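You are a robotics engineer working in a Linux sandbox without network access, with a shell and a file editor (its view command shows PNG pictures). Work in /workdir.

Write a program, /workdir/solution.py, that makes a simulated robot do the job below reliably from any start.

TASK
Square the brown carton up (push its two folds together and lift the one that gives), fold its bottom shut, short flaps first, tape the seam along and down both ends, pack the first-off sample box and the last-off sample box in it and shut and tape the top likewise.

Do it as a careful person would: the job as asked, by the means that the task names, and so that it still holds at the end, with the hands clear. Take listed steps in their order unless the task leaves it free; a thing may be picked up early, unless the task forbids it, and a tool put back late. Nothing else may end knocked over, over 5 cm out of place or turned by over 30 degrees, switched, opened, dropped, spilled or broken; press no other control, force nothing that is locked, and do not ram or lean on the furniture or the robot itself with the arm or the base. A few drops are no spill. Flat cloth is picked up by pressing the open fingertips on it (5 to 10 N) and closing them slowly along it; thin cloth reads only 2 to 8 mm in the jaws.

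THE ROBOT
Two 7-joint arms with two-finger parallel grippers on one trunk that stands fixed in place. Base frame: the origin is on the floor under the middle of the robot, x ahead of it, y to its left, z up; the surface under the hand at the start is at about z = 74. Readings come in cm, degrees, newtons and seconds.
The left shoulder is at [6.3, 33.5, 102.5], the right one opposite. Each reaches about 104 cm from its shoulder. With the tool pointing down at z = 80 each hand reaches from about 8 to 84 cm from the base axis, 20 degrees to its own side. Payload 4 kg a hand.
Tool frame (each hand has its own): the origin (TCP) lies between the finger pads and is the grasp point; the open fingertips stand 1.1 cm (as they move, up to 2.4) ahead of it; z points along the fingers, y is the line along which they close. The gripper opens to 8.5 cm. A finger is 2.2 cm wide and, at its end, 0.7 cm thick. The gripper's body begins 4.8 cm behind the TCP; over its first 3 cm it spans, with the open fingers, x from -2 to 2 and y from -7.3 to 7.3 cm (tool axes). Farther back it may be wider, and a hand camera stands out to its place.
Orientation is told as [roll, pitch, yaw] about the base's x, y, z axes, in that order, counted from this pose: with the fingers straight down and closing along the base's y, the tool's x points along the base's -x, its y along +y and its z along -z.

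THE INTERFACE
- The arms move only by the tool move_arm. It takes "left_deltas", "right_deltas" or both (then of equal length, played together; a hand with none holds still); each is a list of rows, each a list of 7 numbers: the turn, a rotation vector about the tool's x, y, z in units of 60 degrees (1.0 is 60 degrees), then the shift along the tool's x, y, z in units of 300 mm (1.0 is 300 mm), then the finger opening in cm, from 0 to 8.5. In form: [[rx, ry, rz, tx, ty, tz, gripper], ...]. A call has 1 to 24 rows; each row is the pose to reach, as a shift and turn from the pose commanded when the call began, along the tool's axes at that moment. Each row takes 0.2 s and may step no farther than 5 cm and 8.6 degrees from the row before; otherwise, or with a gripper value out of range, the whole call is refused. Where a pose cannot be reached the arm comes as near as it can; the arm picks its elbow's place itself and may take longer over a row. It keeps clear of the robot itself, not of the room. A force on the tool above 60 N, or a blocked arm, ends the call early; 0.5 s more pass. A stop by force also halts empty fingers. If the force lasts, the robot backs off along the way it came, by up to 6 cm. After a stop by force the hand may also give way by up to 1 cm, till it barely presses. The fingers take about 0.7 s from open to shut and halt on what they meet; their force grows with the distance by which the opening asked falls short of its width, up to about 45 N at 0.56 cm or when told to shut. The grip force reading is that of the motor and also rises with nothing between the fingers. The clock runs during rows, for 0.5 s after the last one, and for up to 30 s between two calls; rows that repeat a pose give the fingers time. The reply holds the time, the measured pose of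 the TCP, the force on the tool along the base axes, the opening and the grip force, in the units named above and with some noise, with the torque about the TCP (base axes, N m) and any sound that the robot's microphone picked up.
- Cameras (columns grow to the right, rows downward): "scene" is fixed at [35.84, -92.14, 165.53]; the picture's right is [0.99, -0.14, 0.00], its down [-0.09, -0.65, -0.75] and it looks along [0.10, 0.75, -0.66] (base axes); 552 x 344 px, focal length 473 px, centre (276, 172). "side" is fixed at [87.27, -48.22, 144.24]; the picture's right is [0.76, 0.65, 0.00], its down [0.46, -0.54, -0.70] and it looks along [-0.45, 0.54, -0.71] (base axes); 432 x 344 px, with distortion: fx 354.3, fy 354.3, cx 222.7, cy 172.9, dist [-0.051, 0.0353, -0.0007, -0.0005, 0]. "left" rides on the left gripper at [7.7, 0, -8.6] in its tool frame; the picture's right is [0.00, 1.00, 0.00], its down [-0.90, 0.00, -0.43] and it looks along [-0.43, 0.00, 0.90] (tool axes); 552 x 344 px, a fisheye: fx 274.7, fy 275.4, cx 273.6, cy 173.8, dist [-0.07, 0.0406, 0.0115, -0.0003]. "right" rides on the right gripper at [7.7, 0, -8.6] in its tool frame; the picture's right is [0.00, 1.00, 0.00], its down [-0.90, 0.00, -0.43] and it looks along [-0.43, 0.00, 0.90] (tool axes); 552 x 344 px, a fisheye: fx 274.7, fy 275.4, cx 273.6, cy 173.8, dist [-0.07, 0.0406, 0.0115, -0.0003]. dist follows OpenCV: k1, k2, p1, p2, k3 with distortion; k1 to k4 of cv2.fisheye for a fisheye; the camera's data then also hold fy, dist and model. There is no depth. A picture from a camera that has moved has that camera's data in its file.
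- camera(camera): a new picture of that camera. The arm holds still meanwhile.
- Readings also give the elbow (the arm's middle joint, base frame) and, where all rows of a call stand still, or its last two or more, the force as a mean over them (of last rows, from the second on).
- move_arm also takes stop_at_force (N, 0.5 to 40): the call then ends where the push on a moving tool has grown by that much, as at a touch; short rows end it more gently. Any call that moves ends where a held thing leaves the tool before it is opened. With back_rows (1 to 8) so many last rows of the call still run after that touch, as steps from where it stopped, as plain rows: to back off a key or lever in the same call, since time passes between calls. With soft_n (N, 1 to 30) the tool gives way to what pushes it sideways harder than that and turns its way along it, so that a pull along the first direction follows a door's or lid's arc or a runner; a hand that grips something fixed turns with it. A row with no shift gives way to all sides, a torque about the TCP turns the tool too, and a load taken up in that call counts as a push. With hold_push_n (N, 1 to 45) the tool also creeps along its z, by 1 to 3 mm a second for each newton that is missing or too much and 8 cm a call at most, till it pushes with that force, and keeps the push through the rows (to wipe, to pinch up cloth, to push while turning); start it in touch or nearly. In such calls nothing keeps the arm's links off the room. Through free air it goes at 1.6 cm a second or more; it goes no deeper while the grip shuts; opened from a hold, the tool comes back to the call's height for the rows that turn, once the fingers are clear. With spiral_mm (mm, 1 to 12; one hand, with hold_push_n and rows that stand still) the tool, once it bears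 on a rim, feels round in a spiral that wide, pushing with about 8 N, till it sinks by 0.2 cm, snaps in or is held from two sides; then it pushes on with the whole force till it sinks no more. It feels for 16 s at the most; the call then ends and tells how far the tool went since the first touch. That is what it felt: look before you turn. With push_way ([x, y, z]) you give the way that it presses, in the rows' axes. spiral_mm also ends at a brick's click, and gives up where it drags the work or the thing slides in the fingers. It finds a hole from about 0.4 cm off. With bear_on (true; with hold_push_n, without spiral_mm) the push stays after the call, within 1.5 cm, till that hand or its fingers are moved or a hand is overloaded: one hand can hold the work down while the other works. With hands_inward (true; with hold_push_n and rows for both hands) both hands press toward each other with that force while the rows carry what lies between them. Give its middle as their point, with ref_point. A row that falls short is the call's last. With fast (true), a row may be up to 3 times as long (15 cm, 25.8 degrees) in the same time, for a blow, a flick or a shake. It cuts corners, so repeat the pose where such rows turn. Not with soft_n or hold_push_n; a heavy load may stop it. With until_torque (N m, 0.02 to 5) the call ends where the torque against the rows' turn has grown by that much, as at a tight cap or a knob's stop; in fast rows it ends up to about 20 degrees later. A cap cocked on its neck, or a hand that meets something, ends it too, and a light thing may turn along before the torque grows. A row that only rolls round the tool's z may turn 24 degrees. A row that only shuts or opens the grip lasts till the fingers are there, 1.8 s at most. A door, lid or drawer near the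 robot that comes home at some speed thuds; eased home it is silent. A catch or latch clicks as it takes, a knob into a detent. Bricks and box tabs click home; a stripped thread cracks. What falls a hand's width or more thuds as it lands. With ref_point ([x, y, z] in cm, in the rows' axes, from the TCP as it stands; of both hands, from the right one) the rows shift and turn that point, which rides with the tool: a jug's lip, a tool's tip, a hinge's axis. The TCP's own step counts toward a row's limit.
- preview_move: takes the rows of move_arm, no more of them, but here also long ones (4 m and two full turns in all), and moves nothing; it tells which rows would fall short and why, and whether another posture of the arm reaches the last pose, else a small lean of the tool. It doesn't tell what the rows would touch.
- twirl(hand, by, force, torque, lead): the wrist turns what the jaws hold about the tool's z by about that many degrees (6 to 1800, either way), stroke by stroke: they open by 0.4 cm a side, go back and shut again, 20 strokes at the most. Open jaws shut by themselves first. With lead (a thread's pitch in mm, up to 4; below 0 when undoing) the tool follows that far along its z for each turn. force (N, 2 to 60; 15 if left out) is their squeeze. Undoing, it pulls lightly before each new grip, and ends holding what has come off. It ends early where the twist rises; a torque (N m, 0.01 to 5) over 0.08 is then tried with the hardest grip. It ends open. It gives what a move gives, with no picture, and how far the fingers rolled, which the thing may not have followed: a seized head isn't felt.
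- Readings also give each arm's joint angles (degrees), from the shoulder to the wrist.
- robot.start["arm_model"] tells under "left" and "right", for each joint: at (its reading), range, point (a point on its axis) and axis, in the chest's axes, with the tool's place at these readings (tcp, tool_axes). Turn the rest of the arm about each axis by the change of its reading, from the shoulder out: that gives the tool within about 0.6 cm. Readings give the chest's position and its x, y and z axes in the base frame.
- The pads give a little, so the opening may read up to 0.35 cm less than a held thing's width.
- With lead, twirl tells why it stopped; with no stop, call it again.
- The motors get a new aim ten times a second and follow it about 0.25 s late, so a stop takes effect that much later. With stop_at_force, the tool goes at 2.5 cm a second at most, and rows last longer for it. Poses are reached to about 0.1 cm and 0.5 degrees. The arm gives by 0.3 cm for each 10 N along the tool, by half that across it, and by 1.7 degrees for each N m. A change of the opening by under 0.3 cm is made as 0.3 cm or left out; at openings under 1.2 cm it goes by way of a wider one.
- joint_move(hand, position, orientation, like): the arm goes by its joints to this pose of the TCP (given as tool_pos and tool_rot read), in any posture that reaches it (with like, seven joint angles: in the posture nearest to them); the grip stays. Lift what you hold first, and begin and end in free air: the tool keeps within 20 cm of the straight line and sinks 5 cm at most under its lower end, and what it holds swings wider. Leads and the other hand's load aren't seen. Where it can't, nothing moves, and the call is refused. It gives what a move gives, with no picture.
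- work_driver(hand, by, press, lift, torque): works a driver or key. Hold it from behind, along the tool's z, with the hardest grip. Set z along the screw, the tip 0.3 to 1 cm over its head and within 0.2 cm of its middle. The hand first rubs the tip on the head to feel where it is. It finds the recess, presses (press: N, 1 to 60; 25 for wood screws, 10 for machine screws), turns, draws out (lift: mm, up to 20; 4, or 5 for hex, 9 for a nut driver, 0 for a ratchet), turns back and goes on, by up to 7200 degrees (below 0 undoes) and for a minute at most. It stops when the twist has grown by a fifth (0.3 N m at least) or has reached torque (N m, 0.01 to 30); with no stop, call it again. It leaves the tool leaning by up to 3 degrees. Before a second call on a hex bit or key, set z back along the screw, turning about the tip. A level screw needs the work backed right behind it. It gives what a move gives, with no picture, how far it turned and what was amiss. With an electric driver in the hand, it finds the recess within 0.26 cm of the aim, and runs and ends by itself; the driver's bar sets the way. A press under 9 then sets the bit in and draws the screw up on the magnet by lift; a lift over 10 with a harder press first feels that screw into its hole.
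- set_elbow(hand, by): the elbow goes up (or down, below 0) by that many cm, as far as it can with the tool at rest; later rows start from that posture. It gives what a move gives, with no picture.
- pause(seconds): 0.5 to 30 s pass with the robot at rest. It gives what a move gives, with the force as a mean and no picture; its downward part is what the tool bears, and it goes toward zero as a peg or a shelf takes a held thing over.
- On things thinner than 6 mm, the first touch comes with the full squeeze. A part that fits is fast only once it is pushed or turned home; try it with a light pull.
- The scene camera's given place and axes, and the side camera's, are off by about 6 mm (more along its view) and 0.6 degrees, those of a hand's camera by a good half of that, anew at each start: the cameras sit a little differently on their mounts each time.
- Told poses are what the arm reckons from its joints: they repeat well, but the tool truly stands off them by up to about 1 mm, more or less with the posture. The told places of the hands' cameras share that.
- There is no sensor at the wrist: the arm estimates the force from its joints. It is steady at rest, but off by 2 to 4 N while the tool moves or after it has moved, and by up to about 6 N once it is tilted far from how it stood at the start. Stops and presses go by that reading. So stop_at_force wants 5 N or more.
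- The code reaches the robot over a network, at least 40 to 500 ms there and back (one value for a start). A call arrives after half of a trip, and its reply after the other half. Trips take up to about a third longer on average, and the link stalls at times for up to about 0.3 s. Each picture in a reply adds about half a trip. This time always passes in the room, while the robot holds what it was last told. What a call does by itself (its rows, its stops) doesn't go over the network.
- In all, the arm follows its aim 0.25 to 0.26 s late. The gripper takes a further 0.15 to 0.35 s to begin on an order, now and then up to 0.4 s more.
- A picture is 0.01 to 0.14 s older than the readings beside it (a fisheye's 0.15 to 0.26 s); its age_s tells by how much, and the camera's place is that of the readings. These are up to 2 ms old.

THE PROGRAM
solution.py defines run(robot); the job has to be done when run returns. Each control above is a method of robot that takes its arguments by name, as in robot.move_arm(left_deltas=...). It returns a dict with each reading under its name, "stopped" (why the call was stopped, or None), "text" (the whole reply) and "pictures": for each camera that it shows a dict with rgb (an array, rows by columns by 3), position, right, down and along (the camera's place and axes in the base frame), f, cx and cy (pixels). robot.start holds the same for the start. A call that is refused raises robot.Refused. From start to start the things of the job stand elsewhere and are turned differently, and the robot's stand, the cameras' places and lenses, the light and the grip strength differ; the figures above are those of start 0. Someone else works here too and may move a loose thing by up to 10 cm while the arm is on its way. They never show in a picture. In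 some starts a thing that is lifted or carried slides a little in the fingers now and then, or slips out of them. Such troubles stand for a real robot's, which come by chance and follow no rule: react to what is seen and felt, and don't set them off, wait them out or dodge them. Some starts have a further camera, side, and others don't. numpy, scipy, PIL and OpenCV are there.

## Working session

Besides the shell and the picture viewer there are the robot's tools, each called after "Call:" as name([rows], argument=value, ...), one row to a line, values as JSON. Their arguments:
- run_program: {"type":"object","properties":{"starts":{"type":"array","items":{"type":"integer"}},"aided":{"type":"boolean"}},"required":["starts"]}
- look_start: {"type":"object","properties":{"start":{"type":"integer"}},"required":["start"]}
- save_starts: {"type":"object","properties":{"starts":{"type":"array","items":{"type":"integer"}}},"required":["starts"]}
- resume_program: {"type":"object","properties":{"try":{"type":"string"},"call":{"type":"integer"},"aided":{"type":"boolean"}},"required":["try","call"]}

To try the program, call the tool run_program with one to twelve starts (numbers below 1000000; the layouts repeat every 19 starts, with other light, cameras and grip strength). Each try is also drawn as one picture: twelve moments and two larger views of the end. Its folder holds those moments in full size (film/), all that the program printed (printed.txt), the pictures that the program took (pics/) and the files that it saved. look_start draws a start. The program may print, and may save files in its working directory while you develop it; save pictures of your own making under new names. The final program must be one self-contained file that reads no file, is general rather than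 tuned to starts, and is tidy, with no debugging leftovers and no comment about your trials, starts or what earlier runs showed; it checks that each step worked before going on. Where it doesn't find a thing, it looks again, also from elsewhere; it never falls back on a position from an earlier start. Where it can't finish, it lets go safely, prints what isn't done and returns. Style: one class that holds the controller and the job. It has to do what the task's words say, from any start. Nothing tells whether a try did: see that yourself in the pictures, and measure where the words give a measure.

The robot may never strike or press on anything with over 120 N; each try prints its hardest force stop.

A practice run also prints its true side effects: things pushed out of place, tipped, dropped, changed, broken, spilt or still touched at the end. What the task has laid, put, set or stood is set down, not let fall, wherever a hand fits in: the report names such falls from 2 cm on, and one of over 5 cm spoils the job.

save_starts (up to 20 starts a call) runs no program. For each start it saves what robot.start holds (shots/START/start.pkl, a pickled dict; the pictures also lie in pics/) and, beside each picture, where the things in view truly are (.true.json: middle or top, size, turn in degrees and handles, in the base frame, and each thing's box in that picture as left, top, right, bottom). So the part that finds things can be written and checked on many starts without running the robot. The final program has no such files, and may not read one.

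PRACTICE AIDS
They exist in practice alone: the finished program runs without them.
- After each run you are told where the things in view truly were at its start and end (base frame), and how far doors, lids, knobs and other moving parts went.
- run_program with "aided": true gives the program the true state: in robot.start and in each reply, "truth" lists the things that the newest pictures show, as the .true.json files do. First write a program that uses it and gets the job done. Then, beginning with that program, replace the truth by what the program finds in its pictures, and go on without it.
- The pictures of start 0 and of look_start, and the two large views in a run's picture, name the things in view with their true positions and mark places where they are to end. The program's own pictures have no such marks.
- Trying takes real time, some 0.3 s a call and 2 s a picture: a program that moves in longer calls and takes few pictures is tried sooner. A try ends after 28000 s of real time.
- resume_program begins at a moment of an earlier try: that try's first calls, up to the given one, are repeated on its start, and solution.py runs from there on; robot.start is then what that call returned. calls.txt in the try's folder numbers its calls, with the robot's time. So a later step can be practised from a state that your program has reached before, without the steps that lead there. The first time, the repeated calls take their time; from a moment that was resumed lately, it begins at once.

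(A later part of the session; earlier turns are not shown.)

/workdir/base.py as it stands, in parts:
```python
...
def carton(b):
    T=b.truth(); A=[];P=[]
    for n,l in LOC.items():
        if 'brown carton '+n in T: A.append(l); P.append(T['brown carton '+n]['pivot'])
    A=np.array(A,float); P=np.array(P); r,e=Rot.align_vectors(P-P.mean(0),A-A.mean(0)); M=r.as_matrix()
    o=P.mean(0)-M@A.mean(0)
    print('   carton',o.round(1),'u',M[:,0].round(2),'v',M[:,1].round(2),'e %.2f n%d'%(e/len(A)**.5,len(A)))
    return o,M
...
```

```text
truly, parts that move: brown carton back wall turns from 90 (shut) to 0 (open) degrees: 178 at the start, 45.2 to 178 on the way, 90.2 at the end; brown carton right wall turns from 90 (shut) to 0 (open) degrees: 2 at the start, 2 to 134.8 on the way, 89.8 at the end; brown carton back top flap turns from 90 (shut) to 0 (open) degrees: 0 at the start, 0 to 90.3 on the way, 90.3 at the end; brown carton back bottom flap turns from 90 (shut) to 0 (open) degrees: 0 at the start, 0 to 90.3 on the way, 90 at the end; brown carton right bottom flap turns from 90 (shut) to 0 (open) degrees: -0 at the start, -0 to 112.5 on the way, 89.7 at the end; brown carton front top flap turns from 90 (shut) to 0 (open) degrees: 0 at the start, 0 to 90.3 on the way, 90.3 at the end; brown carton left wall turns from 90 (shut) to 0 (open) degrees: 2 at the start, 2 to 134.8 on the way, 89.8 at the end; brown carton left top flap turns from 90 (shut) to 0 (open) degrees: 0 at the start, 0 to 105.5 on the way, 90 at the end
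While trying to move the boxes out of the way: the last-off sample box is not in the fingers.
The carton is packed and taped.

start 49: the program ran to its end; ended at 1389 s after 535 calls; force stops 0; side effects: none; picture: runs/045_start49/film.png
truly, at the start (base frame, cm): brown carton middle [51.2, -8.1, 74.2], turned -109.0 degrees; first-off sample box middle [49.8, 23.5, 77.4], turned -60.0 degrees; brown carton inside top [47.0, -6.6, 81.3], turned -109.0 degrees; last-off sample box middle [39.8, 9.2, 77.4], turned 14.0 degrees; brown carton back wall middle [46.7, -21.3, 75.1], turned to 178.0 degrees (shut 90.0, open 0.0); brown carton back top flap middle [54.9, -24.1, 75.1], turned to 0.0 degrees (shut 90.0, open 0.0); brown carton right wall middle [45.8, -24.2, 74.4], turned to 2.0 degrees (shut 90.0, open 0.0); brown carton right top flap middle [53.6, -26.8, 74.4], turned to -0.0 degrees (shut 90.0, open 0.0); brown carton back bottom flap middle [38.5, -18.6, 75.1], turned to 0.0 degrees (shut 90.0, open 0.0); brown carton right bottom flap middle [38.0, -21.6, 74.4], turned to -0.0 degrees (shut 90.0, open 0.0); brown carton front top flap middle [59.4, -10.8, 74.2], turned to 0.0 degrees (shut 90.0, open 0.0); brown carton left wall middle [52.1, -5.2, 74.8], turned to 2.0 degrees (shut 90.0, open 0.0); brown carton left top flap middle [60.0, -7.8, 74.8], turned to 0.0 degrees (shut 90.0, open 0.0); brown carton front bottom flap middle [43.0, -5.3, 74.2], turned to 0.0 degrees (shut 90.0, open 0.0); brown carton left bottom flap middle [44.3, -2.6, 74.8], turned to 0.0 degrees (shut 90.0, open 0.0); leaflet middle [83.2, -22.0, 87.3], turned -84.0 degrees
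truly, at the end (base frame, cm): brown carton middle [46.5, -6.1, 79.2], turned -150.0 degrees; first-off sample box middle [46.6, 2.3, 78.1], turned -149.0 degrees; brown carton inside top [43.0, 0.1, 74.8], turned -150.0 degrees; last-off sample box middle [39.5, -2.0, 78.1], turned 31.0 degrees; brown carton right top flap middle [37.2, -3.2, 83.9], turned to 90.0 degrees (shut 90.0, open 0.0); brown carton left top flap middle [48.7, 3.4, 83.9], turned to 90.0 degrees (shut 90.0, open 0.0); brown carton back top flap middle [41.1, 3.2, 84.3], turned to 90.3 degrees (shut 90.0, open 0.0); brown carton front top flap middle [44.8, -3.1, 84.3], turned to 90.3 degrees (shut 90.0, open 0.0); brown carton right wall middle [34.1, -5.0, 79.2], turned to 89.9 degrees (shut 90.0, open 0.0); brown carton left wall middle [51.8, 5.2, 79.2], turned to 89.9 degrees (shut 90.0, open 0.0); brown carton back wall middle [39.3, 6.3, 79.2], turned to 90.1 degrees (shut 90.0, open 0.0); brown carton right bottom flap middle [37.2, -3.2, 74.5], turned to 89.7 degrees (shut 90.0, open 0.0); brown carton left bottom flap middle [48.7, 3.4, 74.5], turned to 89.7 degrees (shut 90.0, open 0.0); brown carton back bottom flap middle [41.1, 3.2, 74.2], turned to 90.0 degrees (shut 90.0, open 0.0); brown carton front bottom flap middle [44.8, -3.1, 74.2], turned to 90.0 degrees (shut 90.0, open 0.0)
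truly, parts that move: brown carton back wall turns from 90 (shut) to 0 (open) degrees: 178 at the start, 45.6 to 178 on the way, 90.1 at the end; brown carton back top flap turns from 90 (shut) to 0 (open) degrees: 0 at the start, -0.7 to 90.3 on the way, 90.3 at the end; brown carton right wall turns from 90 (shut) to 0 (open) degrees: 2 at the start, 2 to 134.4 on the way, 89.9 at the end; brown carton right top flap turns from 90 (shut) to 0 (open) degrees: -0 at the start, -0 to 100.2 on the way, 90 at the end; brown carton back bottom flap turns from 90 (shut) to 0 (open) degrees: 0 at the start, 0 to 90.3 on the way, 90 at the end; brown carton right bottom flap turns from 90 (shut) to 0 (open) degrees: -0 at the start, -0 to 111.2 on the way, 89.7 at the end; brown carton front top flap turns from 90 (shut) to 0 (open) degrees: 0 at the start, -0.3 to 90.3 on the way, 90.3 at the end; brown carton left wall turns from 90 (shut) to 0 (open) degrees: 2 at the start, 2 to 134.4 on the way, 89.9 at the end
While trying to move the boxes out of the way: the first-off sample box is not in the fingers.
While trying to move the boxes out of the way: the last-off sample box is not in the fingers.
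While trying to tape the top: the tape gun is not in the fingers.
The carton is packed and taped.

start 50: the program ran to its end; ended at 878 s after 392 calls; force stops 0; side effects: none; picture: runs/045_start50/film.png
truly, at the start (base frame, cm): brown carton middle [39.8, -17.6, 74.2], turned -76.0 degrees; first-off sample box middle [59.1, 4.6, 77.4], turned -118.0 degrees; brown carton inside top [35.4, -18.7, 81.3], turned -76.0 degrees; last-off sample box middle [44.7, 11.2, 77.4], turned -127.0 degrees; leaflet middle [68.3, -25.1, 87.3], turned -77.0 degrees; brown carton back top flap middle [51.6, -29.1, 75.1], turned to 0.0 degrees (shut 90.0, open 0.0); brown carton back wall middle [43.2, -31.2, 75.1], turned to 178.0 degrees (shut 90.0, open 0.0); brown carton right wall middle [43.9, -34.1, 74.4], turned to 2.0 degrees (shut 90.0, open 0.0); brown carton front top flap middle [48.1, -15.5, 74.2], turned to 0.0 degrees (shut 90.0, open 0.0); brown carton left top flap middle [47.0, -12.7, 74.8], turned to 0.0 degrees (shut 90.0, open 0.0); brown carton left wall middle [39.0, -14.7, 74.8], turned to 2.0 degrees (shut 90.0, open 0.0); brown carton back bottom flap middle [34.8, -33.3, 75.1], turned to 0.0 degrees (shut 90.0, open 0.0); brown carton right bottom flap middle [35.9, -36.1, 74.4], turned to -0.0 degrees (shut 90.0, open 0.0); brown carton front bottom flap middle [31.4, -19.7, 74.2], turned to 0.0 degrees (shut 90.0, open 0.0); brown carton left bottom flap middle [31.0, -16.7, 74.8], turned to 0.0 degrees (shut 90.0, open 0.0); red tape gun middle [41.3, -57.0, 76.9], turned 5.0 degrees
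truly, at the end (base frame, cm): brown carton middle [41.7, -6.5, 79.2], turned -150.0 degrees; first-off sample box middle [41.6, 2.1, 78.1], turned 30.0 degrees; brown carton inside top [38.1, -0.2, 74.8], turned -150.0 degrees; last-off sample box middle [34.5, -2.1, 78.1], turned -150.0 degrees; brown carton right top flap middle [32.4, -3.6, 83.9], turned to 90.0 degrees (shut 90.0, open 0.0); brown carton left top flap middle [43.8, 3.0, 83.9], turned to 90.0 degrees (shut 90.0, open 0.0); brown carton front top flap middle [40.0, -3.4, 84.3], turned to 90.3 degrees (shut 90.0, open 0.0); brown carton back top flap middle [36.3, 2.9, 84.3], turned to 90.3 degrees (shut 90.0, open 0.0); brown carton right wall middle [29.3, -5.3, 79.2], turned to 89.6 degrees (shut 90.0, open 0.0); brown carton left wall middle [46.9, 4.8, 79.2], turned to 89.6 degrees (shut 90.0, open 0.0); brown carton back wall middle [34.5, 6.0, 79.2], turned to 90.4 degrees (shut 90.0, open 0.0); brown carton left bottom flap middle [43.8, 3.0, 74.5], turned to 89.7 degrees (shut 90.0, open 0.0); brown carton front bottom flap middle [40.0, -3.4, 74.2], turned to 90.0 degrees (shut 90.0, open 0.0); brown carton back bottom flap middle [36.3, 2.9, 74.2], turned to 90.0 degrees (shut 90.0, open 0.0)
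truly, parts that move: brown carton back top flap turns from 90 (shut) to 0 (open) degrees: 0 at the start, -0.5 to 90.3 on the way, 90.3 at the end; brown carton back wall turns from 90 (shut) to 0 (open) degrees: 178 at the start, 45 to 178 on the way, 90.4 at the end; brown carton right wall turns from 90 (shut) to 0 (open) degrees: 2 at the start, 2 to 135 on the way, 89.6 at the end; brown carton front top flap turns from 90 (shut) to 0 (open) degrees: 0 at the start, -1.3 to 90.3 on the way, 90.3 at the end; brown carton left top flap turns from 90 (shut) to 0 (open) degrees: 0 at the start, 0 to 105.4 on the way, 90 at the end; brown carton left wall turns from 90 (shut) to 0 (open) degrees: 2 at the start, 2 to 135 on the way, 89.6 at the end; brown carton back bottom flap turns from 90 (shut) to 0 (open) degrees: 0 at the start, 0 to 90.3 on the way, 90 at the end; brown carton right bottom flap turns from 90 (shut) to 0 (open) degrees: -0 at the start, -0 to 113.9 on the way, 89.7 at the end
The carton is packed and taped.

start 53: the program ran to its end; ended at 948 s after 386 calls; force stops 0; side effects: none; picture: runs/045_start53/film.png
truly, at the start (base frame, cm): brown carton middle [49.2, -5.4, 74.2], turned -98.0 degrees; first-off sample box middle [32.6, 16.9, 77.4], turned -65.0 degrees; brown carton inside top [44.8, -4.7, 81.3], turned -98.0 degrees; last-off sample box middle [50.3, 10.3, 77.4], turned 28.0 degrees; brown carton back wall middle [47.1, -19.2, 75.1], turned to 178.0 degrees (shut 90.0, open 0.0); brown carton back top flap middle [55.7, -20.5, 75.1], turned to 0.0 degrees (shut 90.0, open 0.0); brown carton right wall middle [46.7, -22.2, 74.4], turned to 2.0 degrees (shut 90.0, open 0.0); brown carton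 right top flap middle [54.9, -23.4, 74.4], turned to -0.0 degrees (shut 90.0, open 0.0); brown carton back bottom flap middle [38.6, -17.9, 75.1], turned to 0.0 degrees (shut 90.0, open 0.0); brown carton right bottom flap middle [38.5, -21.0, 74.4], turned to -0.0 degrees (shut 90.0, open 0.0); brown carton front top flap middle [57.7, -6.6, 74.2], turned to 0.0 degrees (shut 90.0, open 0.0); brown carton left wall middle [49.6, -2.4, 74.8], turned to 2.0 degrees (shut 90.0, open 0.0); brown carton left top flap middle [57.8, -3.6, 74.8], turned to 0.0 degrees (shut 90.0, open 0.0); brown carton front bottom flap middle [40.6, -4.1, 74.2], turned to 0.0 degrees (shut 90.0, open 0.0); brown carton left bottom flap middle [41.5, -1.2, 74.8], turned to 0.0 degrees (shut 90.0, open 0.0); leaflet middle [77.4, -4.6, 87.3], turned -96.0 degrees
truly, at the end (base frame, cm): brown carton middle [46.6, -6.3, 79.2], turned -150.0 degrees; first-off sample box middle [46.7, 2.1, 78.1], turned -150.0 degrees; brown carton inside top [43.0, -0.1, 74.8], turned -150.0 degrees; last-off sample box middle [39.6, -2.2, 78.1], turned 31.0 degrees; brown carton right top flap middle [37.2, -3.4, 83.9], turned to 90.0 degrees (shut 90.0, open 0.0); brown carton left top flap middle [48.7, 3.2, 83.9], turned to 90.0 degrees (shut 90.0, open 0.0); brown carton front top flap middle [44.8, -3.2, 84.3], turned to 90.3 degrees (shut 90.0, open 0.0); brown carton back top flap middle [41.2, 3.0, 84.3], turned to 90.3 degrees (shut 90.0, open 0.0); brown carton right wall middle [34.2, -5.2, 79.2], turned to 89.6 degrees (shut 90.0, open 0.0); brown carton left wall middle [51.8, 5.0, 79.2], turned to 89.6 degrees (shut 90.0, open 0.0); brown carton back wall middle [39.4, 6.1, 79.2], turned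 to 90.4 degrees (shut 90.0, open 0.0); brown carton right bottom flap middle [37.2, -3.4, 74.5], turned to 89.7 degrees (shut 90.0, open 0.0); brown carton left bottom flap middle [48.7, 3.2, 74.5], turned to 89.7 degrees (shut 90.0, open 0.0); brown carton back bottom flap middle [41.2, 3.0, 74.2], turned to 90.0 degrees (shut 90.0, open 0.0); brown carton front bottom flap middle [44.8, -3.2, 74.2], turned to 90.0 degrees (shut 90.0, open 0.0); leaflet middle [77.4, -4.6, 87.3], turned -96.0 degrees
truly, parts that move: brown carton back wall turns from 90 (shut) to 0 (open) degrees: 178 at the start, 45 to 178 on the way, 90.4 at the end; brown carton back top flap turns from 90 (shut) to 0 (open) degrees: 0 at the start, 0 to 90.3 on the way, 90.3 at the end; brown carton right wall turns from 90 (shut) to 0 (open) degrees: 2 at the start, 2 to 135 on the way, 89.6 at the end; brown carton right top flap turns from 90 (shut) to 0 (open) degrees: -0 at the start, -0 to 104.3 on the way, 90 at the end; brown carton back bottom flap turns from 90 (shut) to 0 (open) degrees: 0 at the start, 0 to 90.3 on the way, 90 at the end; brown carton right bottom flap turns from 90 (shut) to 0 (open) degrees: -0 at the start, -0 to 112.7 on the way, 89.7 at the end; brown carton front top flap turns from 90 (shut) to 0 (open) degrees: 0 at the start, 0 to 90.3 on the way, 90.3 at the end; brown carton left wall turns from 90 (shut) to 0 (open) degrees: 2 at the start, 2 to 135 on the way, 89.6 at the end
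The carton is packed and taped.

start 55: the program ran to its end; ended at 1083 s after 420 calls; force stops 0; side effects: none; picture: runs/045_start55/film.png
truly, at the start (base frame, cm): brown carton middle [46.3, -13.1, 74.2], turned -97.0 degrees; first-off sample box middle [57.8, 2.6, 77.4], turned 50.0 degrees; brown carton inside top [41.9, -12.5, 81.3], turned -97.0 degrees; last-off sample box middle [39.2, 15.6, 77.4], turned 33.0 degrees; brown carton back wall middle [44.6, -27.0, 75.1], turned to 178.0 degrees (shut 90.0, open 0.0); brown carton back top flap middle [53.2, -28.0, 75.1], turned to 0.0 degrees (shut 90.0, open 0.0); brown carton back bottom flap middle [36.0, -25.9, 75.1], turned to 0.0 degrees (shut 90.0, open 0.0); brown carton front top flap middle [54.9, -14.2, 74.2], turned to 0.0 degrees (shut 90.0, open 0.0); brown carton left wall middle [46.7, -10.1, 74.8], turned to 2.0 degrees (shut 90.0, open 0.0); brown carton left top flap middle [54.9, -11.1, 74.8], turned to 0.0 degrees (shut 90.0, open 0.0); brown carton front bottom flap middle [37.8, -12.0, 74.2], turned to 0.0 degrees (shut 90.0, open 0.0); brown carton left bottom flap middle [38.5, -9.1, 74.8], turned to 0.0 degrees (shut 90.0, open 0.0); red tape gun middle [43.0, -53.6, 76.9], turned -13.0 degrees; leaflet middle [77.1, -14.4, 87.3], turned -95.0 degrees
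truly, at the end (base frame, cm): brown carton middle [46.7, -6.5, 79.2], turned -150.0 degrees; first-off sample box middle [46.6, 2.0, 78.1], turned -150.0 degrees; brown carton inside top [43.1, -0.2, 74.8], turned -150.0 degrees; brown carton right top flap middle [37.4, -3.5, 83.9], turned to 89.9 degrees (shut 90.0, open 0.0); brown carton left top flap middle [48.8, 3.0, 83.9], turned to 89.9 degrees (shut 90.0, open 0.0); brown carton front top flap middle [44.9, -3.4, 84.3], turned to 90.3 degrees (shut 90.0, open 0.0); brown carton back top flap middle [41.3, 2.9, 84.3], turned to 90.0 degrees (shut 90.0, open 0.0); brown carton right wall middle [34.3, -5.3, 79.2], turned to 89.6 degrees (shut 90.0, open 0.0); brown carton left wall middle [51.9, 4.8, 79.2], turned to 89.6 degrees (shut 90.0, open 0.0); brown carton back wall middle [39.5, 6.0, 79.2], turned to 90.4 degrees (shut 90.0, open 0.0); brown carton left bottom flap middle [48.8, 3.0, 74.5], turned to 89.7 degrees (shut 90.0, open 0.0); brown carton front bottom flap middle [44.9, -3.4, 74.2], turned to 90.0 degrees (shut 90.0, open 0.0); brown carton back bottom flap middle [41.3, 2.9, 74.2], turned to 90.0 degrees (shut 90.0, open 0.0); leaflet middle [77.1, -14.4, 87.3], turned -95.0 degrees
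truly, parts that move: brown carton back wall turns from 90 (shut) to 0 (open) degrees: 178 at the start, 45 to 178 on the way, 90.4 at the end; brown carton back top flap turns from 90 (shut) to 0 (open) degrees: 0 at the start, -0.6 to 90 on the way, 90 at the end; brown carton back bottom flap turns from 90 (shut) to 0 (open) degrees: 0 at the start, 0 to 90.3 on the way, 90 at the end; brown carton front top flap turns from 90 (shut) to 0 (open) degrees: 0 at the start, 0 to 90.3 on the way, 90.3 at the end; brown carton left wall turns from 90 (shut) to 0 (open) degrees: 2 at the start, 2 to 135 on the way, 89.6 at the end; brown carton left top flap turns from 90 (shut) to 0 (open) degrees: 0 at the start, 0 to 104.4 on the way, 89.9 at the end; brown carton front bottom flap turns from 90 (shut) to 0 (open) degrees: 0 at the start, -0.6 to 90.3 on the way, 90 at the end; brown carton left bottom flap turns from 90 (shut) to 0 (open) degrees: 0 at the start, 0 to 113.2 on the way, 89.7 at the end
While trying to pack the first-off sample box: the first-off sample box is not in the fingers.
The carton is packed and taped.

start 57: the program ran to its end; ended at 986 s after 410 calls; force stops 0; side effects: none; picture: runs/045_start57/film.png
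truly, at the start (base frame, cm): brown carton middle [49.0, -4.4, 74.2], turned -98.0 degrees; first-off sample box middle [48.6, 21.0, 77.4], turned -154.0 degrees; brown carton inside top [44.6, -3.8, 81.3], turned -98.0 degrees; last-off sample box middle [38.9, 23.1, 77.4], turned 178.0 degrees; brown carton back wall middle [47.0, -18.3, 75.1], turned to 178.0 degrees (shut 90.0, open 0.0); brown carton left wall middle [49.4, -1.4, 74.8], turned to 2.0 degrees (shut 90.0, open 0.0); brown carton back bottom flap middle [38.5, -17.1, 75.1], turned to 0.0 degrees (shut 90.0, open 0.0); brown carton left bottom flap middle [41.3, -0.3, 74.8], turned to 0.0 degrees (shut 90.0, open 0.0); brown carton front bottom flap middle [40.5, -3.2, 74.2], turned to 0.0 degrees (shut 90.0, open 0.0); brown carton right wall middle [46.6, -21.3, 74.4], turned to 2.0 degrees (shut 90.0, open 0.0); brown carton right bottom flap middle [38.5, -20.1, 74.4], turned to -0.0 degrees (shut 90.0, open 0.0); brown carton back top flap middle [55.6, -19.5, 75.1], turned to 0.0 degrees (shut 90.0, open 0.0); brown carton left top flap middle [57.6, -2.6, 74.8], turned to 0.0 degrees (shut 90.0, open 0.0); brown carton front top flap middle [57.6, -5.6, 74.2], turned to 0.0 degrees (shut 90.0, open 0.0); brown carton right top flap middle [54.8, -22.4, 74.4], turned to -0.0 degrees (shut 90.0, open 0.0); red tape gun middle [49.1, -38.4, 76.9], turned 24.0 degrees
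truly, at the end (base frame, cm): brown carton middle [47.4, -6.0, 79.2], turned -149.0 degrees; first-off sample box middle [47.2, 2.3, 78.1], turned 31.0 degrees; brown carton inside top [43.7, 0.2, 74.8], turned -149.0 degrees; last-off sample box middle [40.0, -1.8, 78.1], turned -149.0 degrees; brown carton left top flap middle [49.3, 3.6, 83.9], turned to 90.0 degrees (shut 90.0, open 0.0); brown carton right top flap middle [38.0, -3.2, 83.9], turned to 90.0 degrees (shut 90.0, open 0.0); brown carton back top flap middle [41.8, 3.3, 84.3], turned to 90.3 degrees (shut 90.0, open 0.0); brown carton front top flap middle [45.5, -2.9, 84.3], turned to 90.3 degrees (shut 90.0, open 0.0); brown carton left wall middle [52.4, 5.4, 79.2], turned to 89.7 degrees (shut 90.0, open 0.0); brown carton right wall middle [34.9, -5.0, 79.2], turned to 89.7 degrees (shut 90.0, open 0.0); brown carton back wall middle [39.9, 6.3, 79.2], turned to 90.3 degrees (shut 90.0, open 0.0); brown carton left bottom flap middle [49.3, 3.6, 74.5], turned to 89.7 degrees (shut 90.0, open 0.0); brown carton right bottom flap middle [38.0, -3.2, 74.5], turned to 89.7 degrees (shut 90.0, open 0.0); brown carton back bottom flap middle [41.8, 3.3, 74.2], turned to 90.0 degrees (shut 90.0, open 0.0); brown carton front bottom flap middle [45.5, -2.9, 74.2], turned to 90.0 degrees (shut 90.0, open 0.0); leaflet middle [78.2, 6.1, 87.3], turned -78.0 degrees
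truly, parts that move: brown carton back wall turns from 90 (shut) to 0 (open) degrees: 178 at the start, 45 to 178 on the way, 90.3 at the end; brown carton left wall turns from 90 (shut) to 0 (open) degrees: 2 at the start, 2 to 135 on the way, 89.7 at the end; brown carton back bottom flap turns from 90 (shut) to 0 (open) degrees: 0 at the start, 0 to 90.3 on the way, 90 at the end; brown carton left bottom flap turns from 90 (shut) to 0 (open) degrees: 0 at the start, 0 to 113.5 on the way, 89.7 at the end; brown carton front bottom flap turns from 90 (shut) to 0 (open) degrees: 0 at the start, -0.3 to 90.3 on the way, 90 at the end; brown carton right wall turns from 90 (shut) to 0 (open) degrees: 2 at the start, 2 to 135 on the way, 89.7 at the end; brown carton right bottom flap turns from 90 (shut) to 0 (open) degrees: -0 at the start, -0 to 113.4 on the way, 89.7 at the end; brown carton back top flap turns from 90 (shut) to 0 (open) degrees: 0 at the start, -0.5 to 90.3 on the way, 90.3 at the end
The carton is packed and taped.

start 65: the program ran to its end; ended at 939 s after 417 calls; force stops 0; side effects: none; picture: runs/045_start65/film.png
truly, at the start (base frame, cm): brown carton middle [56.1, -2.6, 74.2], turned -106.0 degrees; first-off sample box middle [43.5, 25.0, 77.4], turned -2.0 degrees; brown carton inside top [51.9, -1.4, 81.3], turned -106.0 degrees; last-off sample box middle [49.2, 13.7, 77.4], turned 87.0 degrees; brown carton back wall middle [52.3, -16.1, 75.1], turned to 178.0 degrees (shut 90.0, open 0.0); brown carton right wall middle [51.5, -19.0, 74.4], turned to 2.0 degrees (shut 90.0, open 0.0); brown carton back bottom flap middle [44.0, -13.7, 75.1], turned to 0.0 degrees (shut 90.0, open 0.0); brown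 carton back top flap middle [60.6, -18.4, 75.1], turned to 0.0 degrees (shut 90.0, open 0.0); brown carton right bottom flap middle [43.5, -16.7, 74.4], turned to -0.0 degrees (shut 90.0, open 0.0); brown carton right top flap middle [59.4, -21.2, 74.4], turned to -0.0 degrees (shut 90.0, open 0.0); brown carton left wall middle [57.0, 0.3, 74.8], turned to 2.0 degrees (shut 90.0, open 0.0); brown carton front bottom flap middle [47.8, -0.2, 74.2], turned to 0.0 degrees (shut 90.0, open 0.0); brown carton front top flap middle [64.4, -5.0, 74.2], turned to 0.0 degrees (shut 90.0, open 0.0); brown carton left bottom flap middle [49.0, 2.6, 74.8], turned to 0.0 degrees (shut 90.0, open 0.0); brown carton left top flap middle [64.9, -2.0, 74.8], turned to 0.0 degrees (shut 90.0, open 0.0); leaflet middle [80.7, -1.5, 87.3], turned -98.0 degrees
truly, at the end (base frame, cm): brown carton middle [46.8, -6.2, 79.2], turned -150.0 degrees; first-off sample box middle [46.6, 2.0, 78.1], turned -149.0 degrees; brown carton inside top [43.1, 0.0, 74.8], turned -150.0 degrees; last-off sample box middle [39.8, -2.1, 78.1], turned 31.0 degrees; brown carton left top flap middle [48.8, 3.3, 83.9], turned to 90.0 degrees (shut 90.0, open 0.0); brown carton right top flap middle [37.4, -3.4, 83.9], turned to 90.0 degrees (shut 90.0, open 0.0); brown carton back top flap middle [41.3, 3.1, 84.3], turned to 90.3 degrees (shut 90.0, open 0.0); brown carton front top flap middle [45.0, -3.1, 84.3], turned to 90.3 degrees (shut 90.0, open 0.0); brown carton left wall middle [51.9, 5.1, 79.2], turned to 89.8 degrees (shut 90.0, open 0.0); brown carton right wall middle [34.3, -5.2, 79.2], turned to 89.8 degrees (shut 90.0, open 0.0); brown carton back wall middle [39.5, 6.2, 79.2], turned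 to 90.2 degrees (shut 90.0, open 0.0); brown carton left bottom flap middle [48.8, 3.3, 74.5], turned to 89.7 degrees (shut 90.0, open 0.0); brown carton right bottom flap middle [37.4, -3.4, 74.5], turned to 89.7 degrees (shut 90.0, open 0.0); brown carton back bottom flap middle [41.3, 3.1, 74.2], turned to 90.0 degrees (shut 90.0, open 0.0); brown carton front bottom flap middle [45.0, -3.1, 74.2], turned to 90.0 degrees (shut 90.0, open 0.0); leaflet middle [80.7, -1.5, 87.3], turned -98.0 degrees
truly, parts that move: brown carton back wall turns from 90 (shut) to 0 (open) degrees: 178 at the start, 45 to 178 on the way, 90.2 at the end; brown carton right wall turns from 90 (shut) to 0 (open) degrees: 2 at the start, 2 to 135 on the way, 89.8 at the end; brown carton back bottom flap turns from 90 (shut) to 0 (open) degrees: 0 at the start, 0 to 90.3 on the way, 90 at the end; brown carton back top flap turns from 90 (shut) to 0 (open) degrees: 0 at the start, -0.5 to 90.3 on the way, 90.3 at the end; brown carton right bottom flap turns from 90 (shut) to 0 (open) degrees: -0 at the start, -0 to 114.1 on the way, 89.7 at the end; brown carton right top flap turns from 90 (shut) to 0 (open) degrees: -0 at the start, -0 to 103.9 on the way, 90 at the end; brown carton left wall turns from 90 (shut) to 0 (open) degrees: 2 at the start, 2 to 135 on the way, 89.8 at the end; brown carton front bottom flap turns from 90 (shut) to 0 (open) degrees: 0 at the start, -1 to 90.3 on the way, 90 at the end
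While trying to fold the long bottom flaps: the flap is not in the fingers.
The carton is packed and taped.

start 66: the program ran to its end; ended at 1061 s after 477 calls; force stops 0; side effects: none; picture: runs/045_start66/film.png
truly, at the start (base frame, cm): brown carton middle [52.9, -16.2, 74.2], turned -66.0 degrees; first-off sample box middle [43.9, 2.0, 77.4], turned 9.0 degrees; brown carton inside top [48.8, -18.0, 81.3], turned -66.0 degrees; last-off sample box middle [37.9, 14.2, 77.4], turned 147.0 degrees; brown carton back bottom flap middle [50.8, -32.5, 75.1], turned to 0.0 degrees (shut 90.0, open 0.0); brown carton front bottom flap middle [45.0, -19.7, 74.2], turned to 0.0 degrees (shut 90.0, open 0.0); brown carton left bottom flap middle [44.2, -16.8, 74.8], turned to 0.0 degrees (shut 90.0, open 0.0); brown carton right bottom flap middle [52.4, -35.1, 74.4], turned to -0.0 degrees (shut 90.0, open 0.0); brown carton back wall middle [58.7, -28.9, 75.1], turned to 178.0 degrees (shut 90.0, open 0.0); brown carton left wall middle [51.7, -13.4, 74.8], turned to 2.0 degrees (shut 90.0, open 0.0); brown carton back top flap middle [66.5, -25.4, 75.1], turned to 0.0 degrees (shut 90.0, open 0.0); brown carton front top flap middle [60.8, -12.6, 74.2], turned to 0.0 degrees (shut 90.0, open 0.0); brown carton left top flap middle [59.2, -10.0, 74.8], turned to 0.0 degrees (shut 90.0, open 0.0); red tape gun middle [50.6, -55.3, 76.9], turned -10.0 degrees; leaflet middle [82.7, -15.2, 87.3], turned -83.0 degrees
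truly, at the end (base frame, cm): brown carton middle [46.6, -6.2, 79.2], turned -150.0 degrees; first-off sample box middle [47.0, 2.2, 78.1], turned -150.0 degrees; brown carton inside top [43.0, 0.0, 74.8], turned -150.0 degrees; last-off sample box middle [39.2, -2.1, 78.1], turned -150.0 degrees; brown carton left top flap middle [48.7, 3.3, 83.9], turned to 90.0 degrees (shut 90.0, open 0.0); brown carton right top flap middle [37.3, -3.3, 83.9], turned to 90.0 degrees (shut 90.0, open 0.0); brown carton back top flap middle [41.2, 3.1, 84.3], turned to 90.3 degrees (shut 90.0, open 0.0); brown carton front top flap middle [44.8, -3.1, 84.3], turned to 90.3 degrees (shut 90.0, open 0.0); brown carton left wall middle [51.8, 5.1, 79.2], turned to 89.9 degrees (shut 90.0, open 0.0); brown carton right wall middle [34.2, -5.1, 79.2], turned to 89.9 degrees (shut 90.0, open 0.0); brown carton back wall middle [39.4, 6.2, 79.2], turned to 90.1 degrees (shut 90.0, open 0.0); brown carton left bottom flap middle [48.7, 3.3, 74.5], turned to 89.7 degrees (shut 90.0, open 0.0); brown carton back bottom flap middle [41.2, 3.1, 74.2], turned to 90.0 degrees (shut 90.0, open 0.0); brown carton front bottom flap middle [44.8, -3.1, 74.2], turned to 90.0 degrees (shut 90.0, open 0.0)
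truly, parts that move: brown carton back bottom flap turns from 90 (shut) to 0 (open) degrees: 0 at the start, 0 to 90.3 on the way, 90 at the end; brown carton front bottom flap turns from 90 (shut) to 0 (open) degrees: 0 at the start, 0 to 90.3 on the way, 90 at the end; brown carton left bottom flap turns from 90 (shut) to 0 (open) degrees: 0 at the start, 0 to 113 on the way, 89.7 at the end; brown carton right bottom flap turns from 90 (shut) to 0 (open) degrees: -0 at the start, -0 to 113.8 on the way, 89.7 at the end; brown carton back wall turns from 90 (shut) to 0 (open) degrees: 178 at the start, 45 to 178 on the way, 90.1 at the end; brown carton left wall turns from 90 (shut) to 0 (open) degrees: 2 at the start, 2 to 135 on the way, 89.9 at the end; brown carton back top flap turns from 90 (shut) to 0 (open) degrees: 0 at the start, 0 to 90.3 on the way, 90.3 at the end; brown carton front top flap turns from 90 (shut) to 0 (open) degrees: 0 at the start, -0.5 to 90.3 on the way, 90.3 at the end
While trying to tape the bottom: the tape gun has slid in the fingers.
While trying to tape the top: the tape gun has slid in the fingers.
The carton is packed and taped.

start 67: the program ran to its end; ended at 950 s after 416 calls; force stops 0; side effects: none; picture: runs/045_start67/film.png
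truly, at the start (base frame, cm): brown carton middle [39.4, -13.1, 74.2], turned -80.0 degrees; first-off sample box middle [49.5, 3.8, 77.4], turned -112.0 degrees; brown carton inside top [35.0, -13.9, 81.3], turned -80.0 degrees; last-off sample box middle [36.1, 14.5, 77.4], turned -124.0 degrees; brown carton back wall middle [41.8, -26.9, 75.1], turned to 178.0 degrees (shut 90.0, open 0.0); brown carton left wall middle [38.8, -10.2, 74.8], turned to 2.0 degrees (shut 90.0, open 0.0); brown carton back top flap middle [50.3, -25.4, 75.1], turned to 0.0 degrees (shut 90.0, open 0.0); brown carton left top flap middle [46.9, -8.7, 74.8], turned to 0.0 degrees (shut 90.0, open 0.0); brown carton front top flap middle [47.9, -11.6, 74.2], turned to 0.0 degrees (shut 90.0, open 0.0); brown carton right wall middle [42.4, -29.9, 74.4], turned to 2.0 degrees (shut 90.0, open 0.0); brown carton back bottom flap middle [33.3, -28.4, 75.1], turned to 0.0 degrees (shut 90.0, open 0.0); brown carton left bottom flap middle [30.7, -11.6, 74.8], turned to 0.0 degrees (shut 90.0, open 0.0); brown carton front bottom flap middle [30.9, -14.7, 74.2], turned to 0.0 degrees (shut 90.0, open 0.0); brown carton right top flap middle [50.5, -28.4, 74.4], turned to -0.0 degrees (shut 90.0, open 0.0); brown carton right bottom flap middle [34.3, -31.3, 74.4], turned to -0.0 degrees (shut 90.0, open 0.0); leaflet middle [73.5, -13.6, 87.3], turned -79.0 degrees
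truly, at the end (base frame, cm): brown carton middle [46.7, -6.3, 79.2], turned -150.0 degrees; first-off sample box middle [46.3, 1.8, 78.1], turned 30.0 degrees; brown carton inside top [43.1, 0.0, 74.8], turned -150.0 degrees; last-off sample box middle [39.7, -1.9, 78.1], turned -150.0 degrees; brown carton right top flap middle [37.3, -3.3, 83.9], turned to 90.0 degrees (shut 90.0, open 0.0); brown carton left top flap middle [48.8, 3.2, 83.9], turned to 90.0 degrees (shut 90.0, open 0.0); brown carton front top flap middle [44.9, -3.2, 84.3], turned to 90.3 degrees (shut 90.0, open 0.0); brown carton back top flap middle [41.3, 3.1, 84.3], turned to 90.3 degrees (shut 90.0, open 0.0); brown carton right wall middle [34.2, -5.1, 79.2], turned to 89.8 degrees (shut 90.0, open 0.0); brown carton left wall middle [51.9, 5.0, 79.2], turned to 89.8 degrees (shut 90.0, open 0.0); brown carton back wall middle [39.5, 6.2, 79.2], turned to 90.2 degrees (shut 90.0, open 0.0); brown carton left bottom flap middle [48.8, 3.2, 74.5], turned to 89.7 degrees (shut 90.0, open 0.0); brown carton front bottom flap middle [44.9, -3.2, 74.2], turned to 90.0 degrees (shut 90.0, open 0.0); brown carton back bottom flap middle [41.3, 3.1, 74.2], turned to 90.0 degrees (shut 90.0, open 0.0); leaflet middle [73.5, -13.6, 87.3], turned -79.0 degrees
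truly, parts that move: brown carton back wall turns from 90 (shut) to 0 (open) degrees: 178 at the start, 45 to 178 on the way, 90.2 at the end; brown carton left wall turns from 90 (shut) to 0 (open) degrees: 2 at the start, 2 to 135 on the way, 89.8 at the end; brown carton back top flap turns from 90 (shut) to 0 (open) degrees: 0 at the start, 0 to 90.3 on the way, 90.3 at the end; brown carton left top flap turns from 90 (shut) to 0 (open) degrees: 0 at the start, 0 to 105.6 on the way, 90 at the end; brown carton front top flap turns from 90 (shut) to 0 (open) degrees: 0 at the start, -0.8 to 90.3 on the way, 90.3 at the end; brown carton right wall turns from 90 (shut) to 0 (open) degrees: 2 at the start, 2 to 135 on the way, 89.8 at the end; brown carton back bottom flap turns from 90 (shut) to 0 (open) degrees: 0 at the start, 0 to 90.3 on the way, 90 at the end; brown carton left bottom flap turns from 90 (shut) to 0 (open) degrees: 0 at the start, 0 to 111.4 on the way, 89.7 at the end
While trying to move the boxes out of the way: the first-off sample box is not in the fingers.
The carton is packed and taped.

start 71: the program ran to its end; ended at 1095 s after 544 calls; force stops 0; side effects: none; picture: runs/045_start71/film.png
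truly, at the start (base frame, cm): brown carton middle [51.1, -7.4, 74.2], turned -96.0 degrees; first-off sample box middle [40.2, 11.1, 77.4], turned 1.0 degrees; brown carton inside top [46.7, -6.9, 81.3], turned -96.0 degrees; last-off sample box middle [55.5, 20.7, 77.4], turned 162.0 degrees; brown carton back wall middle [49.7, -21.3, 75.1], turned to 178.0 degrees (shut 90.0, open 0.0); brown carton back top flap middle [58.3, -22.2, 75.1], turned to 0.0 degrees (shut 90.0, open 0.0); brown carton left wall middle [51.4, -4.4, 74.8], turned to 2.0 degrees (shut 90.0, open 0.0); brown carton back bottom flap middle [41.1, -20.4, 75.1], turned to 0.0 degrees (shut 90.0, open 0.0); brown carton front top flap middle [59.7, -8.2, 74.2], turned to 0.0 degrees (shut 90.0, open 0.0); brown carton left top flap middle [59.6, -5.2, 74.8], turned to 0.0 degrees (shut 90.0, open 0.0); brown carton front bottom flap middle [42.5, -6.5, 74.2], turned to 0.0 degrees (shut 90.0, open 0.0); brown carton left bottom flap middle [43.2, -3.5, 74.8], turned to 0.0 degrees (shut 90.0, open 0.0); leaflet middle [76.2, -5.7, 87.3], turned -102.0 degrees; red tape gun middle [56.2, -48.4, 76.9], turned 33.0 degrees
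truly, at the end (base frame, cm): brown carton middle [51.3, -4.0, 79.2], turned -90.0 degrees; first-off sample box middle [44.3, 0.2, 78.1], turned -90.0 degrees; brown carton inside top [44.2, -4.0, 74.8], turned -90.0 degrees; last-off sample box middle [47.1, 10.6, 77.4], turned -151.0 degrees; brown carton left top flap middle [44.2, 6.1, 87.5], turned to 1.5 degrees (shut 90.0, open 0.0); brown carton front top flap middle [51.3, -4.0, 87.9], turned to 0.4 degrees (shut 90.0, open 0.0); brown carton back top flap middle [37.1, -4.0, 87.9], turned to 1.3 degrees (shut 90.0, open 0.0); brown carton left wall middle [44.2, 6.2, 79.2], turned to 89.7 degrees (shut 90.0, open 0.0); brown carton left bottom flap middle [44.2, 2.6, 74.5], turned to 89.7 degrees (shut 90.0, open 0.0); brown carton back wall middle [37.0, -4.0, 79.2], turned to 90.3 degrees (shut 90.0, open 0.0); brown carton right top flap middle [44.2, -14.2, 87.5], turned to -0.0 degrees (shut 90.0, open 0.0); brown carton front bottom flap middle [47.8, -4.0, 74.2], turned to 90.0 degrees (shut 90.0, open 0.0); brown carton back bottom flap middle [40.5, -4.0, 74.2], turned to 90.0 degrees (shut 90.0, open 0.0); brown carton right wall middle [44.1, -14.2, 79.2], turned to 89.7 degrees (shut 90.0, open 0.0); brown carton right bottom flap middle [44.1, -10.6, 74.5], turned to 89.7 degrees (shut 90.0, open 0.0); leaflet middle [76.2, -5.7, 87.3], turned -102.0 degrees
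truly, parts that move: brown carton back wall turns from 90 (shut) to 0 (open) degrees: 178 at the start, 45 to 178 on the way, 90.3 at the end; brown carton back top flap turns from 90 (shut) to 0 (open) degrees: 0 at the start, 0 to 2.1 on the way, 1.3 at the end; brown carton left wall turns from 90 (shut) to 0 (open) degrees: 2 at the start, 2 to 135 on the way, 89.7 at the end; brown carton back bottom flap turns from 90 (shut) to 0 (open) degrees: 0 at the start, 0 to 90.3 on the way, 90 at the end; brown carton front top flap turns from 90 (shut) to 0 (open) degrees: 0 at the start, -0.3 to 1.2 on the way, 0.4 at the end; brown carton left top flap turns from 90 (shut) to 0 (open) degrees: 0 at the start, 0 to 3 on the way, 1.5 at the end; brown carton front bottom flap turns from 90 (shut) to 0 (open) degrees: 0 at the start, 0 to 90.3 on the way, 90 at the end; brown carton left bottom flap turns from 90 (shut) to 0 (open) degrees: 0 at the start, 0 to 111.9 on the way, 89.7 at the end
While trying to pack the last-off sample box: the last-off sample box is not in the fingers.
While trying to pack the last-off sample box: a hand met something.
While trying to pack the last-off sample box: a hand met something.
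While trying to pack the last-off sample box: a hand met something.
While trying to pack the last-off sample box: a hand met something.
While trying to pack the last-off sample box: a hand met something.
While trying to pack the last-off sample box: a hand met something.
While trying to pack the last-off sample box: a hand met something.
While trying to pack the last-off sample box: a hand met something.
While trying to pack the last-off sample box: a hand met something.
While trying to pack the last-off sample box: a hand met something.
While trying to pack the last-off sample box: a hand met something.
Not done: pack the last-off sample box; fold the short top flaps; fold the long top flaps; tape the top; put the tape gun back.
```

View /workdir/runs/045_start55/film.png

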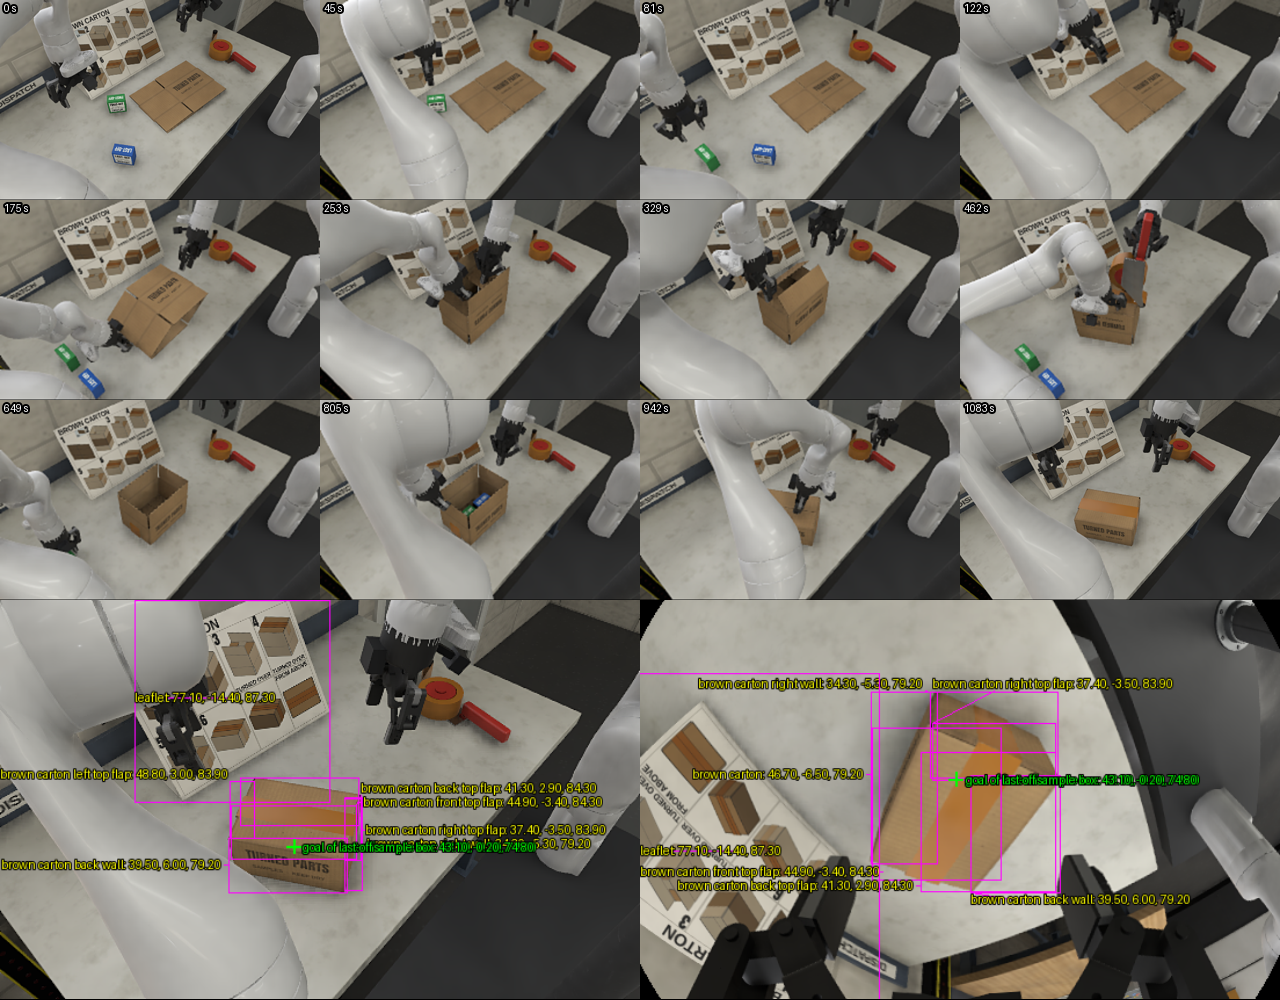

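```bash
cd /workdir
ls runs/045_start55/pics/*.png | sed 's/.*pics.//; s/.png//; s/_left/l/; s/_right/r/' | tr '\n' ' '
```

```text
000l 000r 000_scene 000_side 006l 007r 011l 012r 017l 018r 022l 023r 027l 031l 046l 051l 055l 070l 075l 076r 087l 088r 111l 112r 126l 127r 138l 139r 157l 158r 170l 171r 180r 183r 188r 193r 197r 240r 246l 247r 258l 259r 272l 273r 286l 287r 291l 294l 309l 310r 313l 314r 318l 319r 323l 326l 339l 340r 344l 348l 360l 361r 371l 372r 389l 390r 401l 402r 410r 414r 418r 423r 426r 469r 474l 475r 
```

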